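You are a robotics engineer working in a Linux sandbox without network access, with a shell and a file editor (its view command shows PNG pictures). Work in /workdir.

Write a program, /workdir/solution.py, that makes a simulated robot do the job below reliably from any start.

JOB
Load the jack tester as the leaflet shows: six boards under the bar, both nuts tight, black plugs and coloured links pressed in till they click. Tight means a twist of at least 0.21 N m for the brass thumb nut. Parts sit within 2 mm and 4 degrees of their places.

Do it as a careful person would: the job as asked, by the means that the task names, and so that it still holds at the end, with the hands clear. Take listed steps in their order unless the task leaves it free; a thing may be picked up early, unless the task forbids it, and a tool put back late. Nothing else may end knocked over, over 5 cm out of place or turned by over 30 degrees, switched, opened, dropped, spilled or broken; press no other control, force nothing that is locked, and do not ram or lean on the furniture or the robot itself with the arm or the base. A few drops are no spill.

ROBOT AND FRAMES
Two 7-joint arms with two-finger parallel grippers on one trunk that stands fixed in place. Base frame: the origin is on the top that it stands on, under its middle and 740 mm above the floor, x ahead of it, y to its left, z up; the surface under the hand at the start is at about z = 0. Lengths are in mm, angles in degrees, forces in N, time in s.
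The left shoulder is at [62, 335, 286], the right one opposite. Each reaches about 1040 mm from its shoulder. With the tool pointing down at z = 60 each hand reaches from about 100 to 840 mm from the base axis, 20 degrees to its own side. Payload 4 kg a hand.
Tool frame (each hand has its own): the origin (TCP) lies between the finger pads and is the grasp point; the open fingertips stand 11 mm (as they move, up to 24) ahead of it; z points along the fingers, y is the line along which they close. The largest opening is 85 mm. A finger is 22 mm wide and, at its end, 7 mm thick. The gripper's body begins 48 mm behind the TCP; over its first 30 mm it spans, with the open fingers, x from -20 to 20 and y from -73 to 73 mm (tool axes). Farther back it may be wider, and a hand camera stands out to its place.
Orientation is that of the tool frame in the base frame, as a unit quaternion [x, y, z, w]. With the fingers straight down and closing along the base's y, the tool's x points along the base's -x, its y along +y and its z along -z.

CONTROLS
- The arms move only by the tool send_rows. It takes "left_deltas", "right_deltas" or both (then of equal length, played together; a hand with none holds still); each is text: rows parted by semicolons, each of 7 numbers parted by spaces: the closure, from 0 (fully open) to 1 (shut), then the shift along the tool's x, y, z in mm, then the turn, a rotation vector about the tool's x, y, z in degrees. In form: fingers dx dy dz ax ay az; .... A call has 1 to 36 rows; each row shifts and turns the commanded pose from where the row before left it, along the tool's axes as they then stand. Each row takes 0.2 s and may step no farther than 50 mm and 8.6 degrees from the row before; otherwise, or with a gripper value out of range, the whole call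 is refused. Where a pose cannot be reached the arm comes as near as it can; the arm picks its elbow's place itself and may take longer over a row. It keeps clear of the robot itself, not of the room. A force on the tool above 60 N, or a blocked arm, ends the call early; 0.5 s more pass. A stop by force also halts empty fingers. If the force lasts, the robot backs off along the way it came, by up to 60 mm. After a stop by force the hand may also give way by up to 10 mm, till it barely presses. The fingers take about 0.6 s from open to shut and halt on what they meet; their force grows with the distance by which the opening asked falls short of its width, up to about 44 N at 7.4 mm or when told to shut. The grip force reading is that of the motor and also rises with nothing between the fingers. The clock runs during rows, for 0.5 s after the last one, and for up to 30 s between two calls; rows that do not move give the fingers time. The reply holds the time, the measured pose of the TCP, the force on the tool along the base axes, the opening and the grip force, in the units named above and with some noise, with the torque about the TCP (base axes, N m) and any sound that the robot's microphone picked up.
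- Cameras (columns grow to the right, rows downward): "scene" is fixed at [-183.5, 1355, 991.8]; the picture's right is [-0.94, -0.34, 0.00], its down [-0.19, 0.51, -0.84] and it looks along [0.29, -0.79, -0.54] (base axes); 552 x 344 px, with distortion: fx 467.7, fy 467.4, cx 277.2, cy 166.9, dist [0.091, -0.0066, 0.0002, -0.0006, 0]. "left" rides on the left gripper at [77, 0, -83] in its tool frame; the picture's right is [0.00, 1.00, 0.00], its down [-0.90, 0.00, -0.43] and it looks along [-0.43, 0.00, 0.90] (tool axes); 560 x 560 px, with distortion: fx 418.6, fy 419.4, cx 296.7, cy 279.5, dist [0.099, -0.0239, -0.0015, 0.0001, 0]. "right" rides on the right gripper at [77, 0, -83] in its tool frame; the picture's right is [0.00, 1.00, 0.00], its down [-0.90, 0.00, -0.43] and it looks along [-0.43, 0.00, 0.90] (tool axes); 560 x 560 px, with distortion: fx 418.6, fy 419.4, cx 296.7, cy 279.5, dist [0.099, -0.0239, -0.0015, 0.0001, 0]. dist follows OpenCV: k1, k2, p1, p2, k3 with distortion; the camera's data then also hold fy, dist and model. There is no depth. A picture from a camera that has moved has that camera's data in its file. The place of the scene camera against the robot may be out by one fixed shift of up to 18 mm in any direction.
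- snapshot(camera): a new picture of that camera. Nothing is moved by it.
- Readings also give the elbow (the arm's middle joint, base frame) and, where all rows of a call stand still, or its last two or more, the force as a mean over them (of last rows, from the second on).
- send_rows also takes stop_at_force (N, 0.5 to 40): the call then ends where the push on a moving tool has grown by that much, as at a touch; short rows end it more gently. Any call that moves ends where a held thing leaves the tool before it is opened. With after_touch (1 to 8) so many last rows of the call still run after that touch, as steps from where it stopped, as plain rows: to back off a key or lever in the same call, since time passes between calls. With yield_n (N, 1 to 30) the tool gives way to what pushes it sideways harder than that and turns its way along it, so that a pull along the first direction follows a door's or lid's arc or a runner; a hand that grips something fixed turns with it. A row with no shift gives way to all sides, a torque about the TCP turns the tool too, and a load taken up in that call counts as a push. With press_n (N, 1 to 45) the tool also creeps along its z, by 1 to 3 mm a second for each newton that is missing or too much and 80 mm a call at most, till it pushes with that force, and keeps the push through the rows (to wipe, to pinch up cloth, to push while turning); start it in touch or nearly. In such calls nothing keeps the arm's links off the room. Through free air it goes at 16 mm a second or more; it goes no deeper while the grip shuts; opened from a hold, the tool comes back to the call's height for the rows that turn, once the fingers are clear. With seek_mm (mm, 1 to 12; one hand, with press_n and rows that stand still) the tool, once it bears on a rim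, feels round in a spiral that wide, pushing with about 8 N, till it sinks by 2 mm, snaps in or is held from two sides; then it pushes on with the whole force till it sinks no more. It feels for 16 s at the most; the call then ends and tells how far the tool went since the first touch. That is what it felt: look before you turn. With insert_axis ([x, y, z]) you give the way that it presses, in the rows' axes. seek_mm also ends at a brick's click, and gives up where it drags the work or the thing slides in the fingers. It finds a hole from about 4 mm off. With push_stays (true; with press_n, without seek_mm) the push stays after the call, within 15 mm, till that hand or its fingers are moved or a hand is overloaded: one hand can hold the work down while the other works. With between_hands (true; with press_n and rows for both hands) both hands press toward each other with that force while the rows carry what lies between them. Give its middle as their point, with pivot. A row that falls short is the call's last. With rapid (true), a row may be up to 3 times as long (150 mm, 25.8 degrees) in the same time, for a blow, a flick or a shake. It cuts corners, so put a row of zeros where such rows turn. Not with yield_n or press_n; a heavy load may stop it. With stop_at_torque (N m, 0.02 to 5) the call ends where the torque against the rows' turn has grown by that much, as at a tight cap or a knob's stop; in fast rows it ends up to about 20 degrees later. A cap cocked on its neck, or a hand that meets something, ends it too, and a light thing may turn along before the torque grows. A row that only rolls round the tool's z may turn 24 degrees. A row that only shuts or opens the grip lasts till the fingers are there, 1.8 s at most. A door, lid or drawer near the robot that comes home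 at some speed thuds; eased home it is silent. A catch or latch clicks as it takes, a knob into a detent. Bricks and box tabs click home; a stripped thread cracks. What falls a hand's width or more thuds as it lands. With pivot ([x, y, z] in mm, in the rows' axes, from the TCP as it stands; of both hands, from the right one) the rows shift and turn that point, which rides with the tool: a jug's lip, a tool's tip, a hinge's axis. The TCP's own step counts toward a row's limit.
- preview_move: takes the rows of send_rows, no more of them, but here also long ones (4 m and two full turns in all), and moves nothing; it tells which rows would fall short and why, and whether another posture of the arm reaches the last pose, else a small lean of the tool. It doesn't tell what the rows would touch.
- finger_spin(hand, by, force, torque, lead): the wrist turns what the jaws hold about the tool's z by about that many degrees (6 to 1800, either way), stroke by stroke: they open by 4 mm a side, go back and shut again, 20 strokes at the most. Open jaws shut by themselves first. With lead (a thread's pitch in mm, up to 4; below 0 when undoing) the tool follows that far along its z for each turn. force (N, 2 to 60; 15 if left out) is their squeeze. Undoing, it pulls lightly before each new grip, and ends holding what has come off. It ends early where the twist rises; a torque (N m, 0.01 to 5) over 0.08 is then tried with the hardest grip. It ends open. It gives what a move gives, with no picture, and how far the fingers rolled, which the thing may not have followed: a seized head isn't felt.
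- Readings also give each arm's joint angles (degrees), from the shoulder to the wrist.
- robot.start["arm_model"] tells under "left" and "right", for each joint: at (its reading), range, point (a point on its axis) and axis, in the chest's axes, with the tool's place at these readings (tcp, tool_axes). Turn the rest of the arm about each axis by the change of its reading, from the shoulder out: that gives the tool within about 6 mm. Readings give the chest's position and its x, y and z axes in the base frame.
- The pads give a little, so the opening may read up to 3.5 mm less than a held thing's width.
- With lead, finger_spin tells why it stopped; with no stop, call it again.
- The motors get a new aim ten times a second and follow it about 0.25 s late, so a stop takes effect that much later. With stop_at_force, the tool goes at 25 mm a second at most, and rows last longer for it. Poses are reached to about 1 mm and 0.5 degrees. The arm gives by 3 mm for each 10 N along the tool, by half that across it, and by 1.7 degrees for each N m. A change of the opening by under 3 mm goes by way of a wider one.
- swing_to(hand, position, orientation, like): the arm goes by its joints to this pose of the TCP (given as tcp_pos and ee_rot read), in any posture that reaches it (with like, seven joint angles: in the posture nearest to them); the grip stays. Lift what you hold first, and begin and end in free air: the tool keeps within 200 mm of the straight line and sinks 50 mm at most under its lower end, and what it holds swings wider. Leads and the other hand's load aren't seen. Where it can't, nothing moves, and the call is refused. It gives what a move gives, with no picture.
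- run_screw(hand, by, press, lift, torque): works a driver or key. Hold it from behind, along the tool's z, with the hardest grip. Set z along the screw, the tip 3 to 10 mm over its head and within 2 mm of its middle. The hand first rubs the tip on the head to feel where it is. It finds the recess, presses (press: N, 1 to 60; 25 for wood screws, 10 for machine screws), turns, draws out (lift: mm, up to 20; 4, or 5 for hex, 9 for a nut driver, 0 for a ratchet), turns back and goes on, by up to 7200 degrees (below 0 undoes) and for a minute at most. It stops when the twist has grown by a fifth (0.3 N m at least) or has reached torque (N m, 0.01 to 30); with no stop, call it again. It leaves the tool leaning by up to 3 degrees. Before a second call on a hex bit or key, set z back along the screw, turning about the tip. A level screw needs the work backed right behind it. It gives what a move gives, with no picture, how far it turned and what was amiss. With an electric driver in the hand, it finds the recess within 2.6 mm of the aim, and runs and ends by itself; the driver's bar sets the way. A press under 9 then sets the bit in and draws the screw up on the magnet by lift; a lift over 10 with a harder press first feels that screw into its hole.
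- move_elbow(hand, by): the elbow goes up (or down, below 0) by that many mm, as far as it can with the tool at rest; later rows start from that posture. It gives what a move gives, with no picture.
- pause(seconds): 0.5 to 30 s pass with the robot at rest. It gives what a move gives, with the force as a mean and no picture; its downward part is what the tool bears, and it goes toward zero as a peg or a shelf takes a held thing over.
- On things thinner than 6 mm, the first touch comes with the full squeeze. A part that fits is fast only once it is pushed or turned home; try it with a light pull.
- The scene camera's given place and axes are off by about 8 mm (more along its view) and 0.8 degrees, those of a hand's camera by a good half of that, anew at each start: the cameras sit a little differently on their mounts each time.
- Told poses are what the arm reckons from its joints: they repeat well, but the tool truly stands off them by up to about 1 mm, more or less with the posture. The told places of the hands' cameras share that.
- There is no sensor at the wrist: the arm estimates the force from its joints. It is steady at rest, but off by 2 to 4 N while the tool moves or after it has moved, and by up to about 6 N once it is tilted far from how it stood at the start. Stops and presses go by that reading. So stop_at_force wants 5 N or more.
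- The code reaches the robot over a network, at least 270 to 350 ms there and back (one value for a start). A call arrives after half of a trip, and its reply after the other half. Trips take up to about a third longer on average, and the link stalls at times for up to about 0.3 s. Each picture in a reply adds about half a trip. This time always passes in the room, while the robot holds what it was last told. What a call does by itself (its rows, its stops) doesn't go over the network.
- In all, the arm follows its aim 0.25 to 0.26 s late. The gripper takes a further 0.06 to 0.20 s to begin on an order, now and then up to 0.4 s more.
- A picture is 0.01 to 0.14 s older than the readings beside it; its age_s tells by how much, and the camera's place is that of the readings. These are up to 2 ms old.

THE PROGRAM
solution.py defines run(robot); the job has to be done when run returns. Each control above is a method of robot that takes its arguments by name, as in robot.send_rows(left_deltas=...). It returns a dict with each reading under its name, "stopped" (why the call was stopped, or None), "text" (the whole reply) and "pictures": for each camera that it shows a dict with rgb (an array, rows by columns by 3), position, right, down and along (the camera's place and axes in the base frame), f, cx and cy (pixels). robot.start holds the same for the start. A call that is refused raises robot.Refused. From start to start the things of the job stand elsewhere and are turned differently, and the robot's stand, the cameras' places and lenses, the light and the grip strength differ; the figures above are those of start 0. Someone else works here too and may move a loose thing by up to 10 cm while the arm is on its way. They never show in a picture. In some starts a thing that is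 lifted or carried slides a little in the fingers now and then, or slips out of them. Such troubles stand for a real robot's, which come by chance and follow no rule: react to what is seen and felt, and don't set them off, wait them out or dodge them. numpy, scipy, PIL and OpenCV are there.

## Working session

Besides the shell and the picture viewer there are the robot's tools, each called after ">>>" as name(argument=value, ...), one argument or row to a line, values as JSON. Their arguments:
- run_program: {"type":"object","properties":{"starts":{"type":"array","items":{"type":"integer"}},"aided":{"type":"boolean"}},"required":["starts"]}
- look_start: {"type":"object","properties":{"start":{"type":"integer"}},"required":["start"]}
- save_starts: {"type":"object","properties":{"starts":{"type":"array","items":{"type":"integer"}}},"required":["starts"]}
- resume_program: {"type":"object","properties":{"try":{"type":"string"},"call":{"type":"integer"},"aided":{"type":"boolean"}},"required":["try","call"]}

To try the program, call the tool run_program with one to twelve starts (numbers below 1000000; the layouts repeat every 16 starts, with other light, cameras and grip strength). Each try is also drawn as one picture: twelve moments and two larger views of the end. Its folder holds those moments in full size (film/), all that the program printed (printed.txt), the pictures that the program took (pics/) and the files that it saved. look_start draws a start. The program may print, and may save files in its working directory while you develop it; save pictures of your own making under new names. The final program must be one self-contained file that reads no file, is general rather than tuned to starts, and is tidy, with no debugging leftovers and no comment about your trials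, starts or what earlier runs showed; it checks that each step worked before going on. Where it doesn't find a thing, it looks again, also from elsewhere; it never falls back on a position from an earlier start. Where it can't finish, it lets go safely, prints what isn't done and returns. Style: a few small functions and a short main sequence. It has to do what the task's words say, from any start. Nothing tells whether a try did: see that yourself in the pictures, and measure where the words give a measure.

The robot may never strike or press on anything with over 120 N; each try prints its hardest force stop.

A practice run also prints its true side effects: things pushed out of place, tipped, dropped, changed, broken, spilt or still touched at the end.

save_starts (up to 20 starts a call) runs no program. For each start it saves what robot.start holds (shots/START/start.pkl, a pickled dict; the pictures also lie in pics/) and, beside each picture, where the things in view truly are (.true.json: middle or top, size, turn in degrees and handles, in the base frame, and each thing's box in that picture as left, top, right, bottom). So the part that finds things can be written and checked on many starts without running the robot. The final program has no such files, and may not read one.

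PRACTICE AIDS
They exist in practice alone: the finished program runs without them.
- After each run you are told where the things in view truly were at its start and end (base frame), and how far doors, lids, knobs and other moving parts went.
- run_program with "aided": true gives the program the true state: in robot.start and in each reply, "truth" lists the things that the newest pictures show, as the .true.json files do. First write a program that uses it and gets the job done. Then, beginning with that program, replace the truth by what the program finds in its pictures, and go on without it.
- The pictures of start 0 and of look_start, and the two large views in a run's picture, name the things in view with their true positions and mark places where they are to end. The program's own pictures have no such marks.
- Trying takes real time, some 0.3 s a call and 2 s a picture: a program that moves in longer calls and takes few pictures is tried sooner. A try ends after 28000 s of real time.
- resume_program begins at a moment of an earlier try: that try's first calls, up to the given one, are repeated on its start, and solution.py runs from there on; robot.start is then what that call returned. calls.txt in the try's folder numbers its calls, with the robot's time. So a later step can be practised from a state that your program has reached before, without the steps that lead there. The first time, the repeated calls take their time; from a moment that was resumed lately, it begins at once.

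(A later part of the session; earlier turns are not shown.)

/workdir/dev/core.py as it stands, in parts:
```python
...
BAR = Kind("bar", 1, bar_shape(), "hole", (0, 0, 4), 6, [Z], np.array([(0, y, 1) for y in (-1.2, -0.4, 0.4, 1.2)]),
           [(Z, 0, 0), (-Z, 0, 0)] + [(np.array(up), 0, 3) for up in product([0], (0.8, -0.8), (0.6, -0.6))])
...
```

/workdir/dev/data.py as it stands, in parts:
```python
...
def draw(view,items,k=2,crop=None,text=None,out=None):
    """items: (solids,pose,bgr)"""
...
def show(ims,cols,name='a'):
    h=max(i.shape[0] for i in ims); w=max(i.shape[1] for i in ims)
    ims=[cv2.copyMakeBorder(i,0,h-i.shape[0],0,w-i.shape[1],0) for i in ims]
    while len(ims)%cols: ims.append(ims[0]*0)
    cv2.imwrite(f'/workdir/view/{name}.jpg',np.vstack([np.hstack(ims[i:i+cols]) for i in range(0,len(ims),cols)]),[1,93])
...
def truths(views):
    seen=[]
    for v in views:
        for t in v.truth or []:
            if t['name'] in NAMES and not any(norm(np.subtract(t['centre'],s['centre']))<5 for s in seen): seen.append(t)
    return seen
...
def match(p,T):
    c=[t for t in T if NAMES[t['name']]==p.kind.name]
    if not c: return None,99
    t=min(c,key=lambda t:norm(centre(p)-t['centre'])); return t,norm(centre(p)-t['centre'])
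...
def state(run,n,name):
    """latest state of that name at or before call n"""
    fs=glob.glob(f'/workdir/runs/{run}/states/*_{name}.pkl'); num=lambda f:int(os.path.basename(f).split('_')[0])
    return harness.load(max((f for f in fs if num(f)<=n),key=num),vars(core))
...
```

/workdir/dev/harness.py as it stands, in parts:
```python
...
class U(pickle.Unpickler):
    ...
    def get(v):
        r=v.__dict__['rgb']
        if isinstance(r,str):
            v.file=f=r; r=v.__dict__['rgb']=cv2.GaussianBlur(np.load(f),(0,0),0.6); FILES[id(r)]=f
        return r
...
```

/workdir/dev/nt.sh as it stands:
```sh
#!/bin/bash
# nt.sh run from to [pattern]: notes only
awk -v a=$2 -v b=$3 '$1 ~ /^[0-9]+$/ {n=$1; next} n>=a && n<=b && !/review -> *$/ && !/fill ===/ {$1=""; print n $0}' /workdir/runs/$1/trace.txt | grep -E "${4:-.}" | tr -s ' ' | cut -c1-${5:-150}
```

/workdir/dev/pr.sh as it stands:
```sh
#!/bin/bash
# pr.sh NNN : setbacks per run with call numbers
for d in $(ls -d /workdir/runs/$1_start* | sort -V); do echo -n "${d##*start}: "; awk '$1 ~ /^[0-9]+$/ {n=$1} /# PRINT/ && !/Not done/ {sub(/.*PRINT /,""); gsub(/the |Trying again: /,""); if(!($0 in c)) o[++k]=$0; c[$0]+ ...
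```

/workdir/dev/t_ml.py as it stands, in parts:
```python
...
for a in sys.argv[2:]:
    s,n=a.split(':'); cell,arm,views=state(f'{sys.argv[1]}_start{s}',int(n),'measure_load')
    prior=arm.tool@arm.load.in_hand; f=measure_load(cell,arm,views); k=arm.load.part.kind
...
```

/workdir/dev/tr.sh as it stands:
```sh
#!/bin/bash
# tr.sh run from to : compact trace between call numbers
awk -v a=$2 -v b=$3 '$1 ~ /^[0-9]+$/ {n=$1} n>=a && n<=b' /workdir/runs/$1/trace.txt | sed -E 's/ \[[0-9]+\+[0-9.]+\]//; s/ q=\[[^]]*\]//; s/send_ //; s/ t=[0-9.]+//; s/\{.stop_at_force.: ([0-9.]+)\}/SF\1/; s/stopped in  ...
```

>>> run_program(
  starts=[16,17,18,19,21,22,25,26,27,28,29,31],
  aided=true,
)

```text
start 16: the program ran to its end; ended at 1094 s after 496 calls; force stops 0; side effects: none; picture: runs/015_start16/film.png
truly, at the start (base frame, mm): jack board middle [370.0, 186.0, 15.0], turned -15.0 degrees; jack board middle [272.0, 264.0, 15.0], turned -79.0 degrees; jack board middle [217.0, 321.0, 14.0], turned -106.0 degrees; jack board middle [171.0, -56.0, 9.0], turned -70.0 degrees; jack board middle [409.0, 327.0, 13.0], turned -152.0 degrees; jack board middle [280.0, 386.0, 9.0], turned 135.0 degrees; clamp bar middle [486.0, -59.0, 8.0], turned -87.0 degrees; brass thumb nut middle [487.0, -295.0, 8.0], turned 119.0 degrees; brass thumb nut middle [206.0, -203.0, 14.0], turned 72.0 degrees; black test plug middle [90.0, -46.0, 7.0], turned -71.0 degrees; black test plug middle [91.0, -166.0, 7.0], turned 153.0 degrees; black test plug middle [445.0, -303.0, 6.0], turned 90.0 degrees; black test plug middle [480.0, -245.0, 7.0], turned -110.0 degrees; black test plug middle [218.0, -107.0, 7.0], turned 100.0 degrees; black test plug middle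 [413.0, -54.0, 7.0], turned 167.0 degrees; blue link plug middle [406.0, -141.0, 20.0], turned 110.0 degrees
truly, at the end (base frame, mm): jack board middle [289.0, 95.0, 45.0], turned -90.0 degrees; jack board middle [289.0, -65.0, 45.0], turned -90.0 degrees; jack board middle [289.0, -25.0, 45.0], turned -90.0 degrees; jack board middle [289.0, 55.0, 45.0], turned -89.0 degrees; jack board middle [289.0, 15.0, 45.0], turned -90.0 degrees; clamp bar middle [297.0, -4.0, 50.0], turned -90.0 degrees; brass thumb nut middle [487.0, -295.0, 8.0], turned 119.0 degrees; black test plug middle [90.0, -46.0, 7.0], turned -71.0 degrees; black test plug middle [91.0, -166.0, 7.0], turned 153.0 degrees; black test plug middle [445.0, -303.0, 6.0], turned 90.0 degrees; black test plug middle [480.0, -245.0, 7.0], turned -110.0 degrees; black test plug middle [218.0, -107.0, 7.0], turned 100.0 degrees; red link plug middle [179.0, -379.0, 20.0], turned 61.0 degrees; steel axle middle [260.0, -523.0, 22.0], turned -90.0 degrees; steel axle middle [260.0, -481.0, 22.0], turned -90.0 degrees; red crank handle middle [315.0, -523.0, 24.0], turned -90.0 degrees
Not done, because there were too many setbacks: bar, nut, nut, plug, plug, plug, plug, plug, plug, blue link, yellow link, red link
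real 1230 s, cpu 111 s

start 17: the program ran to its end; ended at 2121 s after 825 calls; force stops 0; side effects: none; picture: runs/015_start17/film.png
truly, at the start (base frame, mm): jack board middle [473.0, 268.0, 9.0], turned -154.0 degrees; jack board middle [258.0, 270.0, 15.0], turned 169.0 degrees; jack board middle [431.0, 386.0, 9.0], turned 109.0 degrees; jack board middle [172.0, 105.0, 9.0], turned 166.0 degrees; jack board middle [71.0, 153.0, 9.0], turned -20.0 degrees; jack board middle [479.0, 200.0, 9.0], turned 3.0 degrees; clamp bar middle [455.0, -5.0, 21.0], turned -90.0 degrees; brass thumb nut middle [168.0, -131.0, 8.0], turned 55.0 degrees; brass thumb nut middle [183.0, -330.0, 8.0], turned 147.0 degrees; black test plug middle [494.0, -79.0, 8.0], turned -93.0 degrees; black test plug middle [152.0, -6.0, 7.0], turned -111.0 degrees; black test plug middle [210.0, -192.0, 7.0], turned -105.0 degrees; black test plug middle [449.0, -277.0, 6.0], turned 1.0 degrees; black test plug middle [480.0, -239.0, 7.0], turned -73.0 degrees; black test plug middle [439.0, -192.0, 7.0], turned -122.0 degrees; red link plug middle [100.0, -253.0, 20.0], turned -134.0 degrees
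truly, at the end (base frame, mm): jack board middle [289.0, 15.0, 45.0], turned -90.0 degrees; jack board middle [289.0, -105.0, 45.0], turned -90.0 degrees; jack board middle [289.0, -25.0, 45.0], turned -90.0 degrees; jack board middle [289.0, 55.0, 45.0], turned -90.0 degrees; jack board middle [289.0, 95.0, 45.0], turned -90.0 degrees; jack board middle [289.0, -65.0, 45.0], turned -90.0 degrees; clamp bar middle [297.0, -5.0, 50.0], turned -90.0 degrees; brass thumb nut middle [297.0, 137.0, 62.0], turned 79.0 degrees; brass thumb nut middle [297.0, -147.0, 62.0], turned 142.0 degrees; black test plug middle [297.0, 95.0, 62.0], turned -75.0 degrees; black test plug middle [297.0, -65.0, 62.0], turned -111.0 degrees; black test plug middle [297.0, 15.0, 62.0], turned -73.0 degrees; black test plug middle [297.0, -25.0, 62.0], turned 72.0 degrees; black test plug middle [297.0, 55.0, 62.0], turned -47.0 degrees; black test plug middle [297.0, -105.0, 62.0], turned -47.0 degrees; red link plug middle [360.0, 85.0, 43.0], turned -90.0 degrees
The tester is loaded.
real 2208 s, cpu 85 s

start 18: the program ran to its end; ended at 2934 s after 1111 calls; force stops 0; side effects: none; picture: runs/015_start18/film.png
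truly, at the start (base frame, mm): jack board middle [111.0, 213.0, 9.0], turned -1.0 degrees; jack board middle [300.0, 306.0, 15.0], turned 147.0 degrees; jack board middle [482.0, 316.0, 9.0], turned -180.0 degrees; jack board middle [483.0, 468.0, 9.0], turned 70.0 degrees; jack board middle [435.0, 382.0, 13.0], turned -26.0 degrees; jack board middle [383.0, 508.0, 9.0], turned -171.0 degrees; clamp bar middle [455.0, 95.0, 21.0], turned -90.0 degrees; brass thumb nut middle [409.0, -22.0, 8.0], turned -48.0 degrees; brass thumb nut middle [408.0, 105.0, 8.0], turned 116.0 degrees; black test plug middle [435.0, -241.0, 6.0], turned -135.0 degrees; black test plug middle [135.0, -78.0, 7.0], turned -61.0 degrees; black test plug middle [446.0, -100.0, 7.0], turned 38.0 degrees; black test plug middle [532.0, -175.0, 7.0], turned -155.0 degrees; black test plug middle [118.0, 5.0, 7.0], turned 67.0 degrees; red link plug middle [408.0, -74.0, 7.0], turned 0.0 degrees; yellow link plug middle [461.0, -296.0, 20.0], turned 140.0 degrees
truly, at the end (base frame, mm): jack board middle [289.0, 35.0, 45.0], turned -90.0 degrees; jack board middle [289.0, -5.0, 45.0], turned -90.0 degrees; jack board middle [289.0, 115.0, 45.0], turned -90.0 degrees; jack board middle [289.0, 155.0, 45.0], turned -90.0 degrees; jack board middle [289.0, 75.0, 45.0], turned -90.0 degrees; jack board middle [289.0, 195.0, 45.0], turned -91.0 degrees; clamp bar middle [297.0, 94.0, 50.0], turned -90.0 degrees; brass thumb nut middle [297.0, -47.0, 62.0], turned -62.0 degrees; brass thumb nut middle [297.0, 237.0, 62.0], turned 117.0 degrees; black test plug middle [297.0, 35.0, 62.0], turned -20.0 degrees; black test plug middle [297.0, 155.0, 62.0], turned 160.0 degrees; black test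 plug middle [297.0, 195.0, 62.0], turned 84.0 degrees; black test plug middle [297.0, 75.0, 62.0], turned -128.0 degrees; black test plug middle [297.0, 115.0, 62.0], turned -129.0 degrees; black test plug middle [297.0, -5.0, 62.0], turned 169.0 degrees; red link plug middle [416.0, -72.0, 7.0], turned -14.0 degrees
Not done, because there were too many setbacks: red link
real 2721 s, cpu 123 s

start 19: the program ran to its end; ended at 2205 s after 831 calls; force stops 0; side effects: none; picture: runs/015_start19/film.png
truly, at the start (base frame, mm): jack board middle [367.0, 367.0, 9.0], turned 149.0 degrees; jack board middle [442.0, 347.0, 9.0], turned -3.0 degrees; jack board middle [282.0, 254.0, 15.0], turned 23.0 degrees; jack board middle [174.0, 150.0, 9.0], turned 161.0 degrees; jack board middle [358.0, 237.0, 15.0], turned 136.0 degrees; jack board middle [444.0, 197.0, 9.0], turned -53.0 degrees; clamp bar middle [455.0, -5.0, 21.0], turned -90.0 degrees; brass thumb nut middle [427.0, -336.0, 8.0], turned -110.0 degrees; brass thumb nut middle [459.0, -260.0, 8.0], turned 142.0 degrees; black test plug middle [511.0, -201.0, 7.0], turned -138.0 degrees; black test plug middle [127.0, -52.0, 7.0], turned 147.0 degrees; black test plug middle [134.0, -266.0, 7.0], turned 41.0 degrees; black test plug middle [263.0, -187.0, 18.0], turned 89.0 degrees; black test plug middle [368.0, -187.0, 14.0], turned -65.0 degrees; black test plug middle [202.0, -103.0, 7.0], turned -32.0 degrees; red link plug middle [75.0, -109.0, 20.0], turned -22.0 degrees
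truly, at the end (base frame, mm): jack board middle [289.0, -25.0, 45.0], turned -90.0 degrees; jack board middle [289.0, 95.0, 45.0], turned -90.0 degrees; jack board middle [289.0, -65.0, 45.0], turned -90.0 degrees; jack board middle [289.0, -105.0, 45.0], turned -90.0 degrees; jack board middle [289.0, 16.0, 45.0], turned -90.0 degrees; jack board middle [289.0, 56.0, 45.0], turned -90.0 degrees; clamp bar middle [297.0, -4.0, 50.0], turned -90.0 degrees; brass thumb nut middle [297.0, 137.0, 62.0], turned -58.0 degrees; brass thumb nut middle [297.0, -147.0, 62.0], turned 147.0 degrees; black test plug middle [297.0, -25.0, 62.0], turned 129.0 degrees; black test plug middle [297.0, 95.0, 62.0], turned 81.0 degrees; black test plug middle [297.0, 16.0, 62.0], turned -135.0 degrees; black test plug middle [297.0, -105.0, 62.0], turned 16.0 degrees; black test plug middle [297.0, 56.0, 62.0], turned -8.0 degrees; black test plug middle [297.0, -65.0, 62.0], turned 116.0 degrees; red link plug middle [360.0, 85.0, 43.0], turned 90.0 degrees
The tester is loaded.
real 2229 s, cpu 86 s

start 21: the program ran to its end; ended at 2037 s after 782 calls; force stops 0; side effects: none; picture: runs/015_start21/film.png
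truly, at the start (base frame, mm): jack board middle [380.0, 382.0, 9.0], turned 58.0 degrees; jack board middle [313.0, 182.0, 14.0], turned 9.0 degrees; jack board middle [364.0, 252.0, 15.0], turned -56.0 degrees; jack board middle [169.0, 397.0, 9.0], turned 2.0 degrees; jack board middle [476.0, 258.0, 9.0], turned 117.0 degrees; jack board middle [61.0, 182.0, 9.0], turned -141.0 degrees; clamp bar middle [455.0, -5.0, 21.0], turned -90.0 degrees; brass thumb nut middle [411.0, 53.0, 8.0], turned 94.0 degrees; brass thumb nut middle [435.0, -299.0, 8.0], turned -115.0 degrees; black test plug middle [161.0, -164.0, 7.0], turned 113.0 degrees; black test plug middle [491.0, -255.0, 7.0], turned 167.0 degrees; black test plug middle [125.0, -100.0, 7.0], turned 44.0 degrees; black test plug middle [225.0, -156.0, 7.0], turned 178.0 degrees; black test plug middle [72.0, -189.0, 7.0], turned -101.0 degrees; black test plug middle [330.0, -336.0, 7.0], turned 98.0 degrees; red link plug middle [198.0, -81.0, 20.0], turned 98.0 degrees
truly, at the end (base frame, mm): jack board middle [289.0, -25.0, 45.0], turned -90.0 degrees; jack board middle [289.0, 95.0, 45.0], turned -91.0 degrees; jack board middle [289.0, 15.0, 45.0], turned -90.0 degrees; jack board middle [289.0, 55.0, 45.0], turned -91.0 degrees; clamp bar middle [297.0, -5.0, 50.0], turned -90.0 degrees; brass thumb nut middle [297.0, 137.0, 62.0], turned 97.0 degrees; black test plug middle [297.0, 95.0, 62.0], turned 126.0 degrees; black test plug middle [297.0, -25.0, 62.0], turned -142.0 degrees; black test plug middle [297.0, 55.0, 62.0], turned 159.0 degrees; black test plug middle [297.0, 15.0, 62.0], turned 84.0 degrees; red link plug middle [360.0, 85.0, 43.0], turned 90.0 degrees; yellow link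 plug middle [360.0, -5.0, 43.0], turned -90.0 degrees; steel axle middle [260.0, -523.0, 22.0], turned -90.0 degrees; steel axle middle [260.0, -481.0, 22.0], turned -90.0 degrees; red crank handle middle [315.0, -523.0, 24.0], turned -90.0 degrees; steel axle middle [260.0, -439.0, 22.0], turned -90.0 degrees
The tester is loaded.
real 2156 s, cpu 84 s

start 22: the program ran to its end; ended at 2338 s after 847 calls; force stops 0; side effects: none; picture: runs/015_start22/film.png
truly, at the start (base frame, mm): jack board middle [386.0, 369.0, 9.0], turned -6.0 degrees; jack board middle [303.0, 253.0, 15.0], turned -47.0 degrees; jack board middle [295.0, 356.0, 9.0], turned 29.0 degrees; jack board middle [86.0, 205.0, 9.0], turned 25.0 degrees; jack board middle [480.0, 223.0, 9.0], turned 153.0 degrees; jack board middle [473.0, 294.0, 9.0], turned 141.0 degrees; clamp bar middle [455.0, -5.0, 21.0], turned -90.0 degrees; brass thumb nut middle [175.0, -316.0, 8.0], turned 176.0 degrees; black test plug middle [186.0, -399.0, 7.0], turned 96.0 degrees; black test plug middle [160.0, 68.0, 7.0], turned -111.0 degrees; black test plug middle [362.0, -336.0, 7.0], turned 96.0 degrees; black test plug middle [399.0, -134.0, 7.0], turned 167.0 degrees; red link plug middle [441.0, -246.0, 7.0], turned -150.0 degrees; yellow link plug middle [502.0, -20.0, 20.0], turned 35.0 degrees; blue link plug middle [376.0, -186.0, 19.0], turned -31.0 degrees; leaflet middle [629.0, -5.0, 133.0], turned -90.0 degrees
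truly, at the end (base frame, mm): jack board middle [289.0, -25.0, 45.0], turned -90.0 degrees; jack board middle [289.0, 95.0, 45.0], turned -91.0 degrees; jack board middle [289.0, -65.0, 45.0], turned -90.0 degrees; jack board middle [289.0, -105.0, 45.0], turned -90.0 degrees; jack board middle [289.0, 15.0, 45.0], turned -90.0 degrees; jack board middle [289.0, 55.0, 45.0], turned -90.0 degrees; clamp bar middle [297.0, -6.0, 50.0], turned -90.0 degrees; brass thumb nut middle [297.0, 137.0, 62.0], turned -17.0 degrees; brass thumb nut middle [297.0, -147.0, 62.0], turned -82.0 degrees; black test plug middle [297.0, 95.0, 62.0], turned -119.0 degrees; black test plug middle [297.0, -25.0, 62.0], turned 135.0 degrees; black test plug middle [297.0, 55.0, 62.0], turned -132.0 degrees; black test plug middle [297.0, 15.0, 62.0], turned -133.0 degrees; black test plug middle [362.0, -336.0, 7.0], turned 96.0 degrees; black test plug middle [297.0, -65.0, 62.0], turned 96.0 degrees; red link plug middle [441.0, -246.0, 7.0], turned -150.0 degrees
Not done, because there were too many setbacks: plug, blue link, yellow link, red link
real 2382 s, cpu 219 s

start 25: the program ran to its end; ended at 2728 s after 1023 calls; force stops 0; side effects: none; picture: runs/015_start25/film.png
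truly, at the start (base frame, mm): jack board middle [292.0, 206.0, 15.0], turned 66.0 degrees; jack board middle [190.0, 293.0, 9.0], turned -65.0 degrees; jack board middle [100.0, 37.0, 9.0], turned 57.0 degrees; jack board middle [116.0, 167.0, 9.0], turned -179.0 degrees; jack board middle [386.0, 223.0, 14.0], turned -150.0 degrees; clamp bar middle [463.0, 110.0, 15.0], turned 94.0 degrees; brass thumb nut middle [456.0, -195.0, 13.0], turned -107.0 degrees; black test plug middle [376.0, -286.0, 18.0], turned 107.0 degrees; black test plug middle [108.0, -450.0, 7.0], turned -79.0 degrees; black test plug middle [540.0, -365.0, 7.0], turned -11.0 degrees; black test plug middle [584.0, -398.0, 7.0], turned 10.0 degrees; black test plug middle [479.0, -426.0, 7.0], turned 82.0 degrees; yellow link plug middle [198.0, -347.0, 7.0], turned 146.0 degrees; blue link plug middle [451.0, -283.0, 20.0], turned 82.0 degrees; leaflet middle [608.0, -90.0, 133.0], turned -88.0 degrees; black push rivet middle [370.0, -497.0, 12.0], turned -90.0 degrees
truly, at the end (base frame, mm): jack board middle [289.0, -5.0, 45.0], turned -90.0 degrees; jack board middle [289.0, -205.0, 45.0], turned -90.0 degrees; jack board middle [289.0, -125.0, 45.0], turned -90.0 degrees; jack board middle [289.0, -165.0, 45.0], turned -90.0 degrees; jack board middle [289.0, -45.0, 45.0], turned -90.0 degrees; jack board middle [289.0, -84.0, 45.0], turned -90.0 degrees; clamp bar middle [297.0, -105.0, 50.0], turned 90.0 degrees; brass thumb nut middle [297.0, -247.0, 62.0], turned -93.0 degrees; brass thumb nut middle [297.0, 37.0, 62.0], turned -127.0 degrees; black test plug middle [297.0, -165.0, 62.0], turned 156.0 degrees; black test plug middle [297.0, -45.0, 62.0], turned -118.0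 degrees; black test plug middle [297.0, -5.0, 62.0], turned -141.0 degrees; black test plug middle [297.0, -205.0, 62.0], turned -72.0 degrees; black test plug middle [297.0, -125.0, 62.0], turned 108.0 degrees; black test plug middle [297.0, -84.0, 62.0], turned -117.0 degrees; red link plug middle [360.0, -15.0, 43.0], turned 90.0 degrees
The tester is loaded.
real 2499 s, cpu 95 s

start 26: the program ran to its end; ended at 2871 s after 1122 calls; force stops 0; side effects: none; picture: runs/015_start26/film.png
truly, at the start (base frame, mm): jack board middle [412.0, 406.0, 9.0], turned -52.0 degrees; jack board middle [228.0, 347.0, 9.0], turned -102.0 degrees; jack board middle [187.0, 23.0, 9.0], turned 130.0 degrees; jack board middle [68.0, 85.0, 9.0], turned -139.0 degrees; jack board middle [511.0, 234.0, 9.0], turned -81.0 degrees; jack board middle [168.0, 108.0, 9.0], turned -19.0 degrees; clamp bar middle [455.0, -5.0, 21.0], turned -90.0 degrees; brass thumb nut middle [434.0, -357.0, 8.0], turned 34.0 degrees; brass thumb nut middle [295.0, -238.0, 25.0], turned -82.0 degrees; black test plug middle [186.0, -79.0, 7.0], turned -75.0 degrees; black test plug middle [354.0, -362.0, 6.0], turned 95.0 degrees; black test plug middle [185.0, -138.0, 7.0], turned 98.0 degrees; red link plug middle [163.0, -291.0, 20.0], turned -48.0 degrees; yellow link plug middle [437.0, -235.0, 20.0], turned -19.0 degrees; blue link plug middle [124.0, -119.0, 20.0], turned -100.0 degrees; leaflet middle [614.0, -19.0, 133.0], turned -95.0 degrees
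truly, at the end (base frame, mm): jack board middle [289.0, -65.0, 45.0], turned -90.0 degrees; jack board middle [289.0, -105.0, 45.0], turned -90.0 degrees; jack board middle [289.0, 55.0, 45.0], turned -90.0 degrees; jack board middle [289.0, 15.0, 45.0], turned -90.0 degrees; jack board middle [289.0, -25.0, 45.0], turned -90.0 degrees; jack board middle [289.0, 95.0, 45.0], turned -90.0 degrees; clamp bar middle [297.0, -4.0, 50.0], turned -90.0 degrees; brass thumb nut middle [297.0, 137.0, 62.0], turned 47.0 degrees; brass thumb nut middle [297.0, -147.0, 62.0], turned -94.0 degrees; black test plug middle [297.0, 55.0, 62.0], turned -51.0 degrees; black test plug middle [297.0, -24.0, 62.0], turned -172.0 degrees; black test plug middle [297.0, 15.0, 62.0], turned 113.0 degrees; black test plug middle [297.0, -65.0, 62.0], turned 74.0 degrees; black test plug middle [297.0, 95.0, 62.0], turned 178.0 degrees; red link plug middle [163.0, -291.0, 20.0], turned -48.0 degrees; blue link plug middle [124.0, -119.0, 20.0], turned -100.0 degrees
Not done, because there were too many setbacks: plug, plug, blue link, yellow link, red link
real 2727 s, cpu 251 s

start 27: the program ran to its end; ended at 923 s after 417 calls; force stops 0; side effects: none; picture: runs/015_start27/film.png
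truly, at the start (base frame, mm): jack board middle [401.0, 621.0, 14.0], turned -72.0 degrees; jack board middle [329.0, 486.0, 14.0], turned -92.0 degrees; jack board middle [325.0, 697.0, 9.0], turned 152.0 degrees; jack board middle [182.0, 363.0, 9.0], turned 140.0 degrees; jack board middle [89.0, 646.0, 9.0], turned -130.0 degrees; jack board middle [110.0, 489.0, 9.0], turned -101.0 degrees; clamp bar middle [485.0, 133.0, 7.0], turned -89.0 degrees; brass thumb nut middle [442.0, -60.0, 8.0], turned -79.0 degrees; brass thumb nut middle [175.0, -16.0, 8.0], turned -135.0 degrees; black test plug middle [225.0, 189.0, 7.0], turned -159.0 degrees; black test plug middle [260.0, -3.0, 25.0], turned 80.0 degrees; black test plug middle [277.0, 115.0, 7.0], turned 112.0 degrees; black test plug middle [442.0, 127.0, 6.0], turned 51.0 degrees; black test plug middle [414.0, 258.0, 8.0], turned 56.0 degrees; red link plug middle [194.0, 61.0, 7.0], turned 108.0 degrees; yellow link plug middle [155.0, 191.0, 20.0], turned -140.0 degrees
truly, at the end (base frame, mm): jack board middle [289.0, 315.0, 45.0], turned -90.0 degrees; jack board middle [289.0, 235.0, 45.0], turned -90.0 degrees; jack board middle [289.0, 395.0, 45.0], turned -89.0 degrees; jack board middle [289.0, 275.0, 45.0], turned -90.0 degrees; jack board middle [289.0, 355.0, 45.0], turned -89.0 degrees; jack board middle [289.0, 195.0, 45.0], turned -90.0 degrees; clamp bar middle [491.0, 135.0, 4.0], turned -91.0 degrees; brass thumb nut middle [442.0, -60.0, 8.0], turned -79.0 degrees; brass thumb nut middle [175.0, -16.0, 8.0], turned -135.0 degrees; black test plug middle [225.0, 189.0, 7.0], turned -159.0 degrees; black test plug middle [260.0, -3.0, 25.0], turned 80.0 degrees; black test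 plug middle [277.0, 115.0, 7.0], turned 112.0 degrees; black test plug middle [617.0, -167.0, 7.0], turned -84.0 degrees; black test plug middle [414.0, 258.0, 8.0], turned 56.0 degrees; red link plug middle [194.0, 61.0, 7.0], turned 108.0 degrees; yellow link plug middle [155.0, 191.0, 20.0], turned -140.0 degrees
Not done, because there were too many setbacks: bar, nut, nut, plug, plug, plug, plug, plug, plug, blue link, yellow link, red link
real 1025 s, cpu 111 s

start 28: the program ran to its end; ended at 2394 s after 951 calls; force stops 0; side effects: none; picture: runs/015_start28/film.png
truly, at the start (base frame, mm): jack board middle [225.0, 93.0, 15.0], turned 105.0 degrees; jack board middle [108.0, 193.0, 9.0], turned -8.0 degrees; jack board middle [122.0, 57.0, 9.0], turned 33.0 degrees; jack board middle [25.0, -142.0, 9.0], turned -145.0 degrees; jack board middle [134.0, -56.0, 9.0], turned 33.0 degrees; jack board middle [439.0, 65.0, 9.0], turned -152.0 degrees; clamp bar middle [405.0, -155.0, 21.0], turned -90.0 degrees; brass thumb nut middle [149.0, -375.0, 8.0], turned -106.0 degrees; brass thumb nut middle [447.0, -114.0, 8.0], turned 13.0 degrees; black test plug middle [401.0, -404.0, 7.0], turned 137.0 degrees; black test plug middle [143.0, -142.0, 7.0], turned 139.0 degrees; black test plug middle [437.0, -474.0, 7.0], turned -6.0 degrees; black test plug middle [443.0, -155.0, 7.0], turned -170.0 degrees; red link plug middle [415.0, -351.0, 20.0], turned -53.0 degrees; yellow link plug middle [164.0, -189.0, 20.0], turned -170.0 degrees; blue link plug middle [315.0, -497.0, 20.0], turned 111.0 degrees
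truly, at the end (base frame, mm): jack board middle [239.0, -55.0, 45.0], turned -90.0 degrees; jack board middle [239.0, -255.0, 45.0], turned -90.0 degrees; jack board middle [239.0, -95.0, 45.0], turned -90.0 degrees; jack board middle [239.0, -175.0, 45.0], turned -90.0 degrees; jack board middle [239.0, -135.0, 45.0], turned -90.0 degrees; jack board middle [239.0, -215.0, 45.0], turned -90.0 degrees; clamp bar middle [247.0, -154.0, 50.0], turned -90.0 degrees; brass thumb nut middle [247.0, -297.0, 62.0], turned -157.0 degrees; brass thumb nut middle [247.0, -13.0, 62.0], turned -25.0 degrees; black test plug middle [247.0, -135.0, 62.0], turned -129.0 degrees; black test plug middle [247.0, -175.0, 62.0], turned -17.0 degrees; black test plug middle [247.0, -95.0, 62.0], turned 137.0 degrees; black test plug middle [247.0, -215.0, 62.0], turned 167.0 degrees; black test plug middle [247.0, -255.0, 62.0], turned 11.0 degrees; black test plug middle [247.0, -55.0, 62.0], turned -138.0 degrees; red link plug middle [310.0, -65.0, 43.0], turned -90.0 degrees
The tester is loaded.
real 2368 s, cpu 95 s

start 29: the program ran to its end; ended at 2264 s after 879 calls; force stops 0; side effects: none; picture: runs/015_start29/film.png
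truly, at the start (base frame, mm): jack board middle [84.0, 667.0, 9.0], turned -149.0 degrees; jack board middle [361.0, 680.0, 15.0], turned -113.0 degrees; jack board middle [222.0, 547.0, 9.0], turned 179.0 degrees; jack board middle [326.0, 814.0, 9.0], turned -117.0 degrees; jack board middle [263.0, 724.0, 14.0], turned 50.0 degrees; jack board middle [416.0, 786.0, 9.0], turned -34.0 degrees; clamp bar middle [455.0, 395.0, 21.0], turned -90.0 degrees; brass thumb nut middle [280.0, 215.0, 14.0], turned -180.0 degrees; brass thumb nut middle [191.0, 120.0, 8.0], turned -56.0 degrees; black test plug middle [509.0, 72.0, 7.0], turned 75.0 degrees; black test plug middle [373.0, 213.0, 14.0], turned 69.0 degrees; black test plug middle [111.0, 166.0, 7.0], turned -44.0 degrees; black test plug middle [616.0, 194.0, 7.0], turned -167.0 degrees; black test plug middle [230.0, 18.0, 18.0], turned 25.0 degrees; black test plug middle [565.0, 127.0, 7.0], turned -18.0 degrees; red link plug middle [362.0, 50.0, 20.0], turned -116.0 degrees
truly, at the end (base frame, mm): jack board middle [289.0, 295.0, 45.0], turned -90.0 degrees; jack board middle [289.0, 455.0, 45.0], turned -90.0 degrees; jack board middle [289.0, 335.0, 45.0], turned -90.0 degrees; jack board middle [289.0, 415.0, 45.0], turned -90.0 degrees; jack board middle [289.0, 375.0, 45.0], turned -90.0 degrees; jack board middle [289.0, 495.0, 45.0], turned -90.0 degrees; clamp bar middle [297.0, 395.0, 50.0], turned -90.0 degrees; brass thumb nut middle [297.0, 537.0, 62.0], turned -157.0 degrees; brass thumb nut middle [297.0, 253.0, 62.0], turned -92.0 degrees; black test plug middle [297.0, 375.0, 62.0], turned -152.0 degrees; black test plug middle [297.0, 495.0, 62.0], turned -129.0 degrees; black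 test plug middle [297.0, 415.0, 62.0], turned -150.0 degrees; black test plug middle [297.0, 295.0, 62.0], turned -132.0 degrees; black test plug middle [297.0, 335.0, 62.0], turned -172.0 degrees; black test plug middle [297.0, 455.0, 62.0], turned 178.0 degrees; red link plug middle [360.0, 485.0, 43.0], turned -90.0 degrees
The tester is loaded.
real 2233 s, cpu 82 s

start 31: the program ran to its end; ended at 2223 s after 839 calls; force stops 0; side effects: none; picture: runs/015_start31/film.png
truly, at the start (base frame, mm): jack board middle [164.0, 431.0, 9.0], turned -41.0 degrees; jack board middle [286.0, 291.0, 15.0], turned 17.0 degrees; jack board middle [86.0, 242.0, 9.0], turned -113.0 degrees; jack board middle [377.0, 296.0, 15.0], turned 15.0 degrees; jack board middle [284.0, 358.0, 15.0], turned 26.0 degrees; jack board middle [456.0, 319.0, 9.0], turned 30.0 degrees; clamp bar middle [455.0, 95.0, 21.0], turned -90.0 degrees; brass thumb nut middle [432.0, -198.0, 11.0], turned -82.0 degrees; brass thumb nut middle [241.0, -250.0, 8.0], turned -117.0 degrees; black test plug middle [443.0, -100.0, 7.0], turned -109.0 degrees; black test plug middle [124.0, 13.0, 7.0], turned -77.0 degrees; black test plug middle [190.0, 140.0, 7.0], turned -23.0 degrees; black test plug middle [199.0, -171.0, 7.0], turned -16.0 degrees; black test plug middle [190.0, 20.0, 7.0], turned -5.0 degrees; red link plug middle [126.0, -172.0, 20.0], turned 150.0 degrees; blue link plug middle [147.0, 75.0, 20.0], turned 67.0 degrees
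truly, at the end (base frame, mm): jack board middle [289.0, 36.0, 45.0], turned -90.0 degrees; jack board middle [289.0, 115.0, 45.0], turned -90.0 degrees; jack board middle [289.0, -5.0, 45.0], turned -90.0 degrees; jack board middle [289.0, 155.0, 45.0], turned -90.0 degrees; jack board middle [289.0, 76.0, 45.0], turned -90.0 degrees; jack board middle [289.0, 195.0, 45.0], turned -90.0 degrees; clamp bar middle [297.0, 95.0, 50.0], turned -90.0 degrees; brass thumb nut middle [297.0, -47.0, 62.0], turned -61.0 degrees; brass thumb nut middle [297.0, 237.0, 62.0], turned -84.0 degrees; black test plug middle [297.0, 75.0, 62.0], turned -140.0 degrees; black test plug middle [297.0, -5.0, 62.0], turned 100.0 degrees; black test plug middle [297.0, 115.0, 62.0], turned -113.0 degrees; black test plug middle [297.0, 195.0, 62.0], turned 119.0 degrees; black test plug middle [297.0, 36.0, 62.0], turned -141.0 degrees; black test plug middle [297.0, 155.0, 62.0], turned 164.0 degrees; red link plug middle [360.0, 185.0, 43.0], turned -90.0 degrees
The tester is loaded.
real 2334 s, cpu 83 s
```

```bash
cd /workdir/dev && ./pr.sh 015; ./nt.sh 015_start16 225 330; echo; ./nt.sh 015_start27 225 320
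```

```text
16: fingers did not get board. x1 ( 76 ); no board is where one was expected. x1 ( 222 ); bar slipped out of fingers. x1 ( 290 ); no bar is where one was expected. x3 ( 305 341 359 ); there is no room to grip bar. x12 ( 333 443 448 453 ); 
17: nut slipped out of fingers. x1 ( 354 ); The tester is loaded. x1 ( 823 ); 
18: fingers did not get board. x1 ( 145 ); no board is where one was expected. x1 ( 223 ); yellow link slipped out of fingers. x1 ( 744 ); no yellow link is where one was expected. x1 ( 760 ); fingers did not get red link. x19 ( 802 837 852 866 ); red link slipped out of fingers. x1 ( 819 ); 
19: fingers did not get plug. x4 ( 379 567 646 665 ); The tester is loaded. x1 ( 822 ); 
21: fingers did not get yellow link. x1 ( 711 ); The tester is loaded. x1 ( 778 ); 
22: no nut is where one was expected. x1 ( 284 ); fingers did not get plug. x1 ( 573 ); there is no room to grip plug. x30 ( 645 726 730 734 ); 
25: fingers did not get plug. x10 ( 442 461 622 645 ); no place to look from. x1 ( 624 ); The tester is loaded. x1 ( 1016 ); 
26: board did not go in. x1 ( 146 ); no plug is where one was expected. x2 ( 501 622 ); fingers did not get plug. x27 ( 513 637 652 715 ); plug slipped out of fingers. x1 ( 606 ); plug does not come free. x1 ( 743 ); plug is not seen in its place. x1 ( 1120 ); 
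27: board slipped out of fingers. x1 ( 114 ); fingers did not get board. x1 ( 164 ); no board is where one was expected. x1 ( 279 ); fingers did not get bar. x1 ( 337 ); plug slipped out of fingers. x1 ( 354 ); there is no room to grip bar. x14 ( 361 365 369 373 ); 
28: plug slipped out of fingers. x2 ( 453 665 ); The tester is loaded. x1 ( 944 ); 
29: fingers did not get board. x1 ( 143 ); no board is where one was expected. x1 ( 212 ); no nut is where one was expected. x1 ( 297 ); fingers did not get nut. x1 ( 309 ); The tester is loaded. x1 ( 875 ); 
31: The tester is loaded. x1 ( 831 ); 
226 take board[-156,44,1]t0s0.89
226 take_hold right w11 gap21 cost0.3 tilt0 skew[0. 0.] at[166.7 43. 36. ]
241 measure_load -> board lean0 nv2 s0.53 [ 0.7 -0.1 1.3 -0. -0.5 -1.1]
244 lower -> [ 0.4 -0.3 0.3 -0. 0.2 -0.1]
244 set_in -> True [ 0.4 -0.3 0.3 -0. 0.2 -0.1]
249 is_seated -> True
249 audit
256 is_seated -> True
256 is_seated -> True
256 is_seated -> True
256 is_seated -> True
256 is_seated -> True
256 is_seated -> True
260 take bar[171,-54,8]t11s0.99
260 take_hold right w26 gap38 cost2.7 tilt1 skew[-12. 0.] at[485.1 -59. 30.7]
275 measure_load -> bar lean0 nv2 s0.76 [ 0.1 -0.7 0.6 11.6 0.3 -0.1]
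279 measure_load -> bar lean11 nv2 s0.72 [-0. -0.1 0.4 0.8 0.1 -0.1]
285 lower -> [ 0.3 -0.5 8.1 -0.2 -0.1 0.1]
288 lower -> [ 0.1 -0.5 1.1 -0.3 -0.2 -0.1]
290 PRINT Trying again: the bar slipped out of the fingers.
301 review -> -bar[-28,1,54]t1s0.00
305 PRINT Trying again: no bar is where one was expected.
329 review -> +bar[223,-74,13]t49s0.73

229 lower -> [-0.1 0.8 2.6 -0. 0.3 -0.4]
232 lower -> [0.2 0.7 2.4 0. 0.1 0. ]
232 set_in -> False [0.2 0.7 2.4 0. 0.1 0. ]
238 measure_load -> board lean14 nv2 s0.54 [-0.4 -0.1 0.4 -0. 0.6 -0.5]
240 lower -> [ 0.1 0.3 2. -0.1 -0.2 0. ]
243 lower -> [-0.2 0.5 1.9 0.1 -0.2 0. ]
243 set_in -> False [-0.2 0.5 1.9 0.1 -0.2 0. ]
249 measure_load -> board lean14 nv2 s0.63 [-0.5 -0. 0.6 -0. 0.9 0.4]
255 lower -> [-0. 0.3 1.7 0.1 0.2 -0.2]
256 set_in -> True [-0. 0.4 1.2 0.5 0.1 -0.3]
261 is_seated -> True
274 review -> -board[-204,193,-1]t1s0.00 +board[-184,275,0]t0s0.84
279 PRINT Trying again: no board is where one was expected.
283 take board[-184,275,0]t0s0.79
283 take_hold left w11 gap21 cost2.1 tilt15 skew[0. 0.] at[139.9 573.1 37.1]
298 measure_load -> board lean15 nv2 s0.62 [ 0.3 -0.2 0.3 -0. -0.3 -0.7]
304 lower -> [ 0.2 -0.5 0.2 -0.1 -0.1 -0.1]
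304 set_in -> True [ 0.2 -0.5 0.2 -0.1 -0.1 -0.1]
309 is_seated -> True
309 audit
315 is_seated -> True
315 is_seated -> True
315 is_seated -> True
315 is_seated -> True
315 is_seated -> True
315 is_seated -> True
```

```bash
cd /workdir/dev && sed -i 's|!/fill ===/|!/fill ===/ \&\& !/is_seated -> True/ \&\& !/audit/|' nt.sh && cat > t_take.py <<'E'
"""t_take.py BATCH start:call ... : the close looks before a pick, with the fit and the truth"""
from data import *
ims=[]
for a in sys.argv[2:]:
    s,n=a.split(':'); cell,part,seat=state(f'{sys.argv[1]}_start{s}',int(n),'take'); k=part.kind
    t,d=match(part,truths(part.views))
    print(a,k.name,(part.pose-cell.tester)[:3,3].round(1),part.pose[:3,2],f's{part.score:.2f}','true',t and (np.subtract(t['centre'],cell.tester[:3,3]).round(1),t['yaw'],t['tilt'],t['foot_top_z']))
    for v in (part.views*2)[:2]: ims.append(draw(v,[(k.shape,part.pose,(0,255,0))],4 if k is not BAR else 2,(part.pose[:3,3],45 if k is not BAR else 170),a,int(os.environ.get('S',380))))
show([np.uint8(255*(i/255)**0.7) for i in ims],int(os.environ.get('COLS',4)))
E
./tr.sh 015_start16 283 294 200; ./nt.sh 015_start16 330 450 | head -20; ./nt.sh 015_start27 316 362; ./tr.sh 015_start27 333 336 200; python3 t_take.py 015 16:333 16:448 27:325 27:361
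```

```text
283 r n=3  p=[292.0,-4.5,96.0] F=[-1.7,0.0,-2.4] gap=26.2/22.8 
284 r n=3  p=[291.3,-3.9,95.4] F=[-2.1,-0.2,-2.3] gap=26.2/22.2 
285 r n=19 SF6 p=[291.8,-4.5,80.6] F=[-0.3,0.2,-1.5] gap=26.2/23.1 STOP13
      # lower -> [ 0.3 -0.5  8.1 -0.2 -0.1  0.1]
286 r n=19  p=[290.9,-4.5,76.6] F=[0.7,-0.5,-1.9] gap=26.2/22.7 
287 r n=4  p=[291.1,-4.7,82.0] F=[-0.8,-0.2,-2.7] gap=26.2/22.7 
288 r n=10 SF6 p=[291.5,-4.5,73.6] F=[-0.9,0.6,0.2] gap=26.2/22.8 STOP8
      # lower -> [ 0.1 -0.5  1.1 -0.3 -0.2 -0.1]
289 r n=19  p=[286.5,-3.4,75.8] F=[-12.3,-2.9,16.8] gap=14.1/22.8 
290 r n=4  p=[282.1,-3.0,76.9] F=[-17.7,0.7,7.5] gap=2.7/18.6 
      # PRINT Trying again: the bar slipped out of the fingers.
291 r n=1  p=[281.9,-2.9,77.6] F=[-1.3,0.8,-0.5] gap=9.9/0.0 
292 r n=6  p=[275.8,-3.7,143.1] F=[-0.5,0.8,-1.1] gap=9.9/0.1 
293 r n=1  p=[275.8,-3.6,143.2] F=[-0.6,0.9,-0.9] gap=85.1/0.0 
      # fill === bar y=-0
294 r n=5  p=[225.9,2.5,193.9] F=[-0.8,0.8,-0.7] gap=85.1/0.1 
333 review -> -bar[223,-74,13]t49s0.00 +bar[224,-68,4]t0s0.80
333 take bar[224,-68,4]t0s0.80
333 PRINT Trying again: there is no room to grip the bar.
341 PRINT Trying again: no bar is where one was expected.
351 review -> +bar[61,-206,9]t20s0.53
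355 review -> -bar[61,-206,9]t20s0.00
359 PRINT Trying again: no bar is where one was expected.
438 review -> +bar[231,-626,2]t1s0.65
443 review -> -bar[231,-626,2]t1s0.00 +bar[231,-633,4]t0s0.76
443 take bar[231,-633,4]t0s0.76
443 PRINT Trying again: there is no room to grip the bar.
448 take bar[232,-634,4]t9s0.74
448 PRINT Trying again: there is no room to grip the bar.
321 take bar[170,-162,8]t15s0.90
321 take_hold right w26 gap34 cost5.7 tilt9 skew[-24. 0.] at[481.1 132.6 28.7]
337 PRINT Trying again: the fingers did not get the bar.
341 take bar[175,-161,3]t0s1.00
341 take_hold right w13 gap17 cost4.5 tilt15 skew[0. 0.] at[433.1 125.3 28.7]
352 lay_down
354 PRINT Trying again: the plug slipped out of the fingers.
361 take bar[175,-161,3]t0s1.00
361 PRINT Trying again: there is no room to grip the bar.
333 r n=12 SF8 p=[482.0,133.6,29.3] F=[-0.7,-1.1,-0.6] gap=34.3/0.1 
334 r n=1  p=[483.9,134.7,40.0] F=[-2.2,-3.8,12.9] gap=9.9/44.8 
335 r n=1  p=[486.6,134.6,44.3] F=[-0.9,0.1,-1.6] gap=33.7/0.0 
336 r n=6  p=[470.0,133.3,98.6] F=[-0.8,0.3,-2.1] gap=33.7/0.1 
16:333 bar [224.4 -68.1   3.8] [-0. -0.  1.] s0.80 true (array([-18. ,   0.3,  50. ]), -90.0, 0, [46.0, 54.0])
16:448 bar [ 231.7 -634.2    3.5] [-0.16  0.    0.99] s0.74 true (array([-18. ,   0.3,  50. ]), -90.0, 0, [46.0, 54.0])
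27:325 bar [ 170.1 -162.1    7.7] [ 0.25 -0.    0.97] s0.90 true (array([ 170.1, -161.7,    7. ]), -89.0, 13, [0.0, 14.0])
27:361 bar [ 175.1 -160.9    3.3] [0. 0. 1.] s1.00 true (array([ 176.1, -159.7,    4. ]), -91.0, 0, [0.0, 8.0])
```

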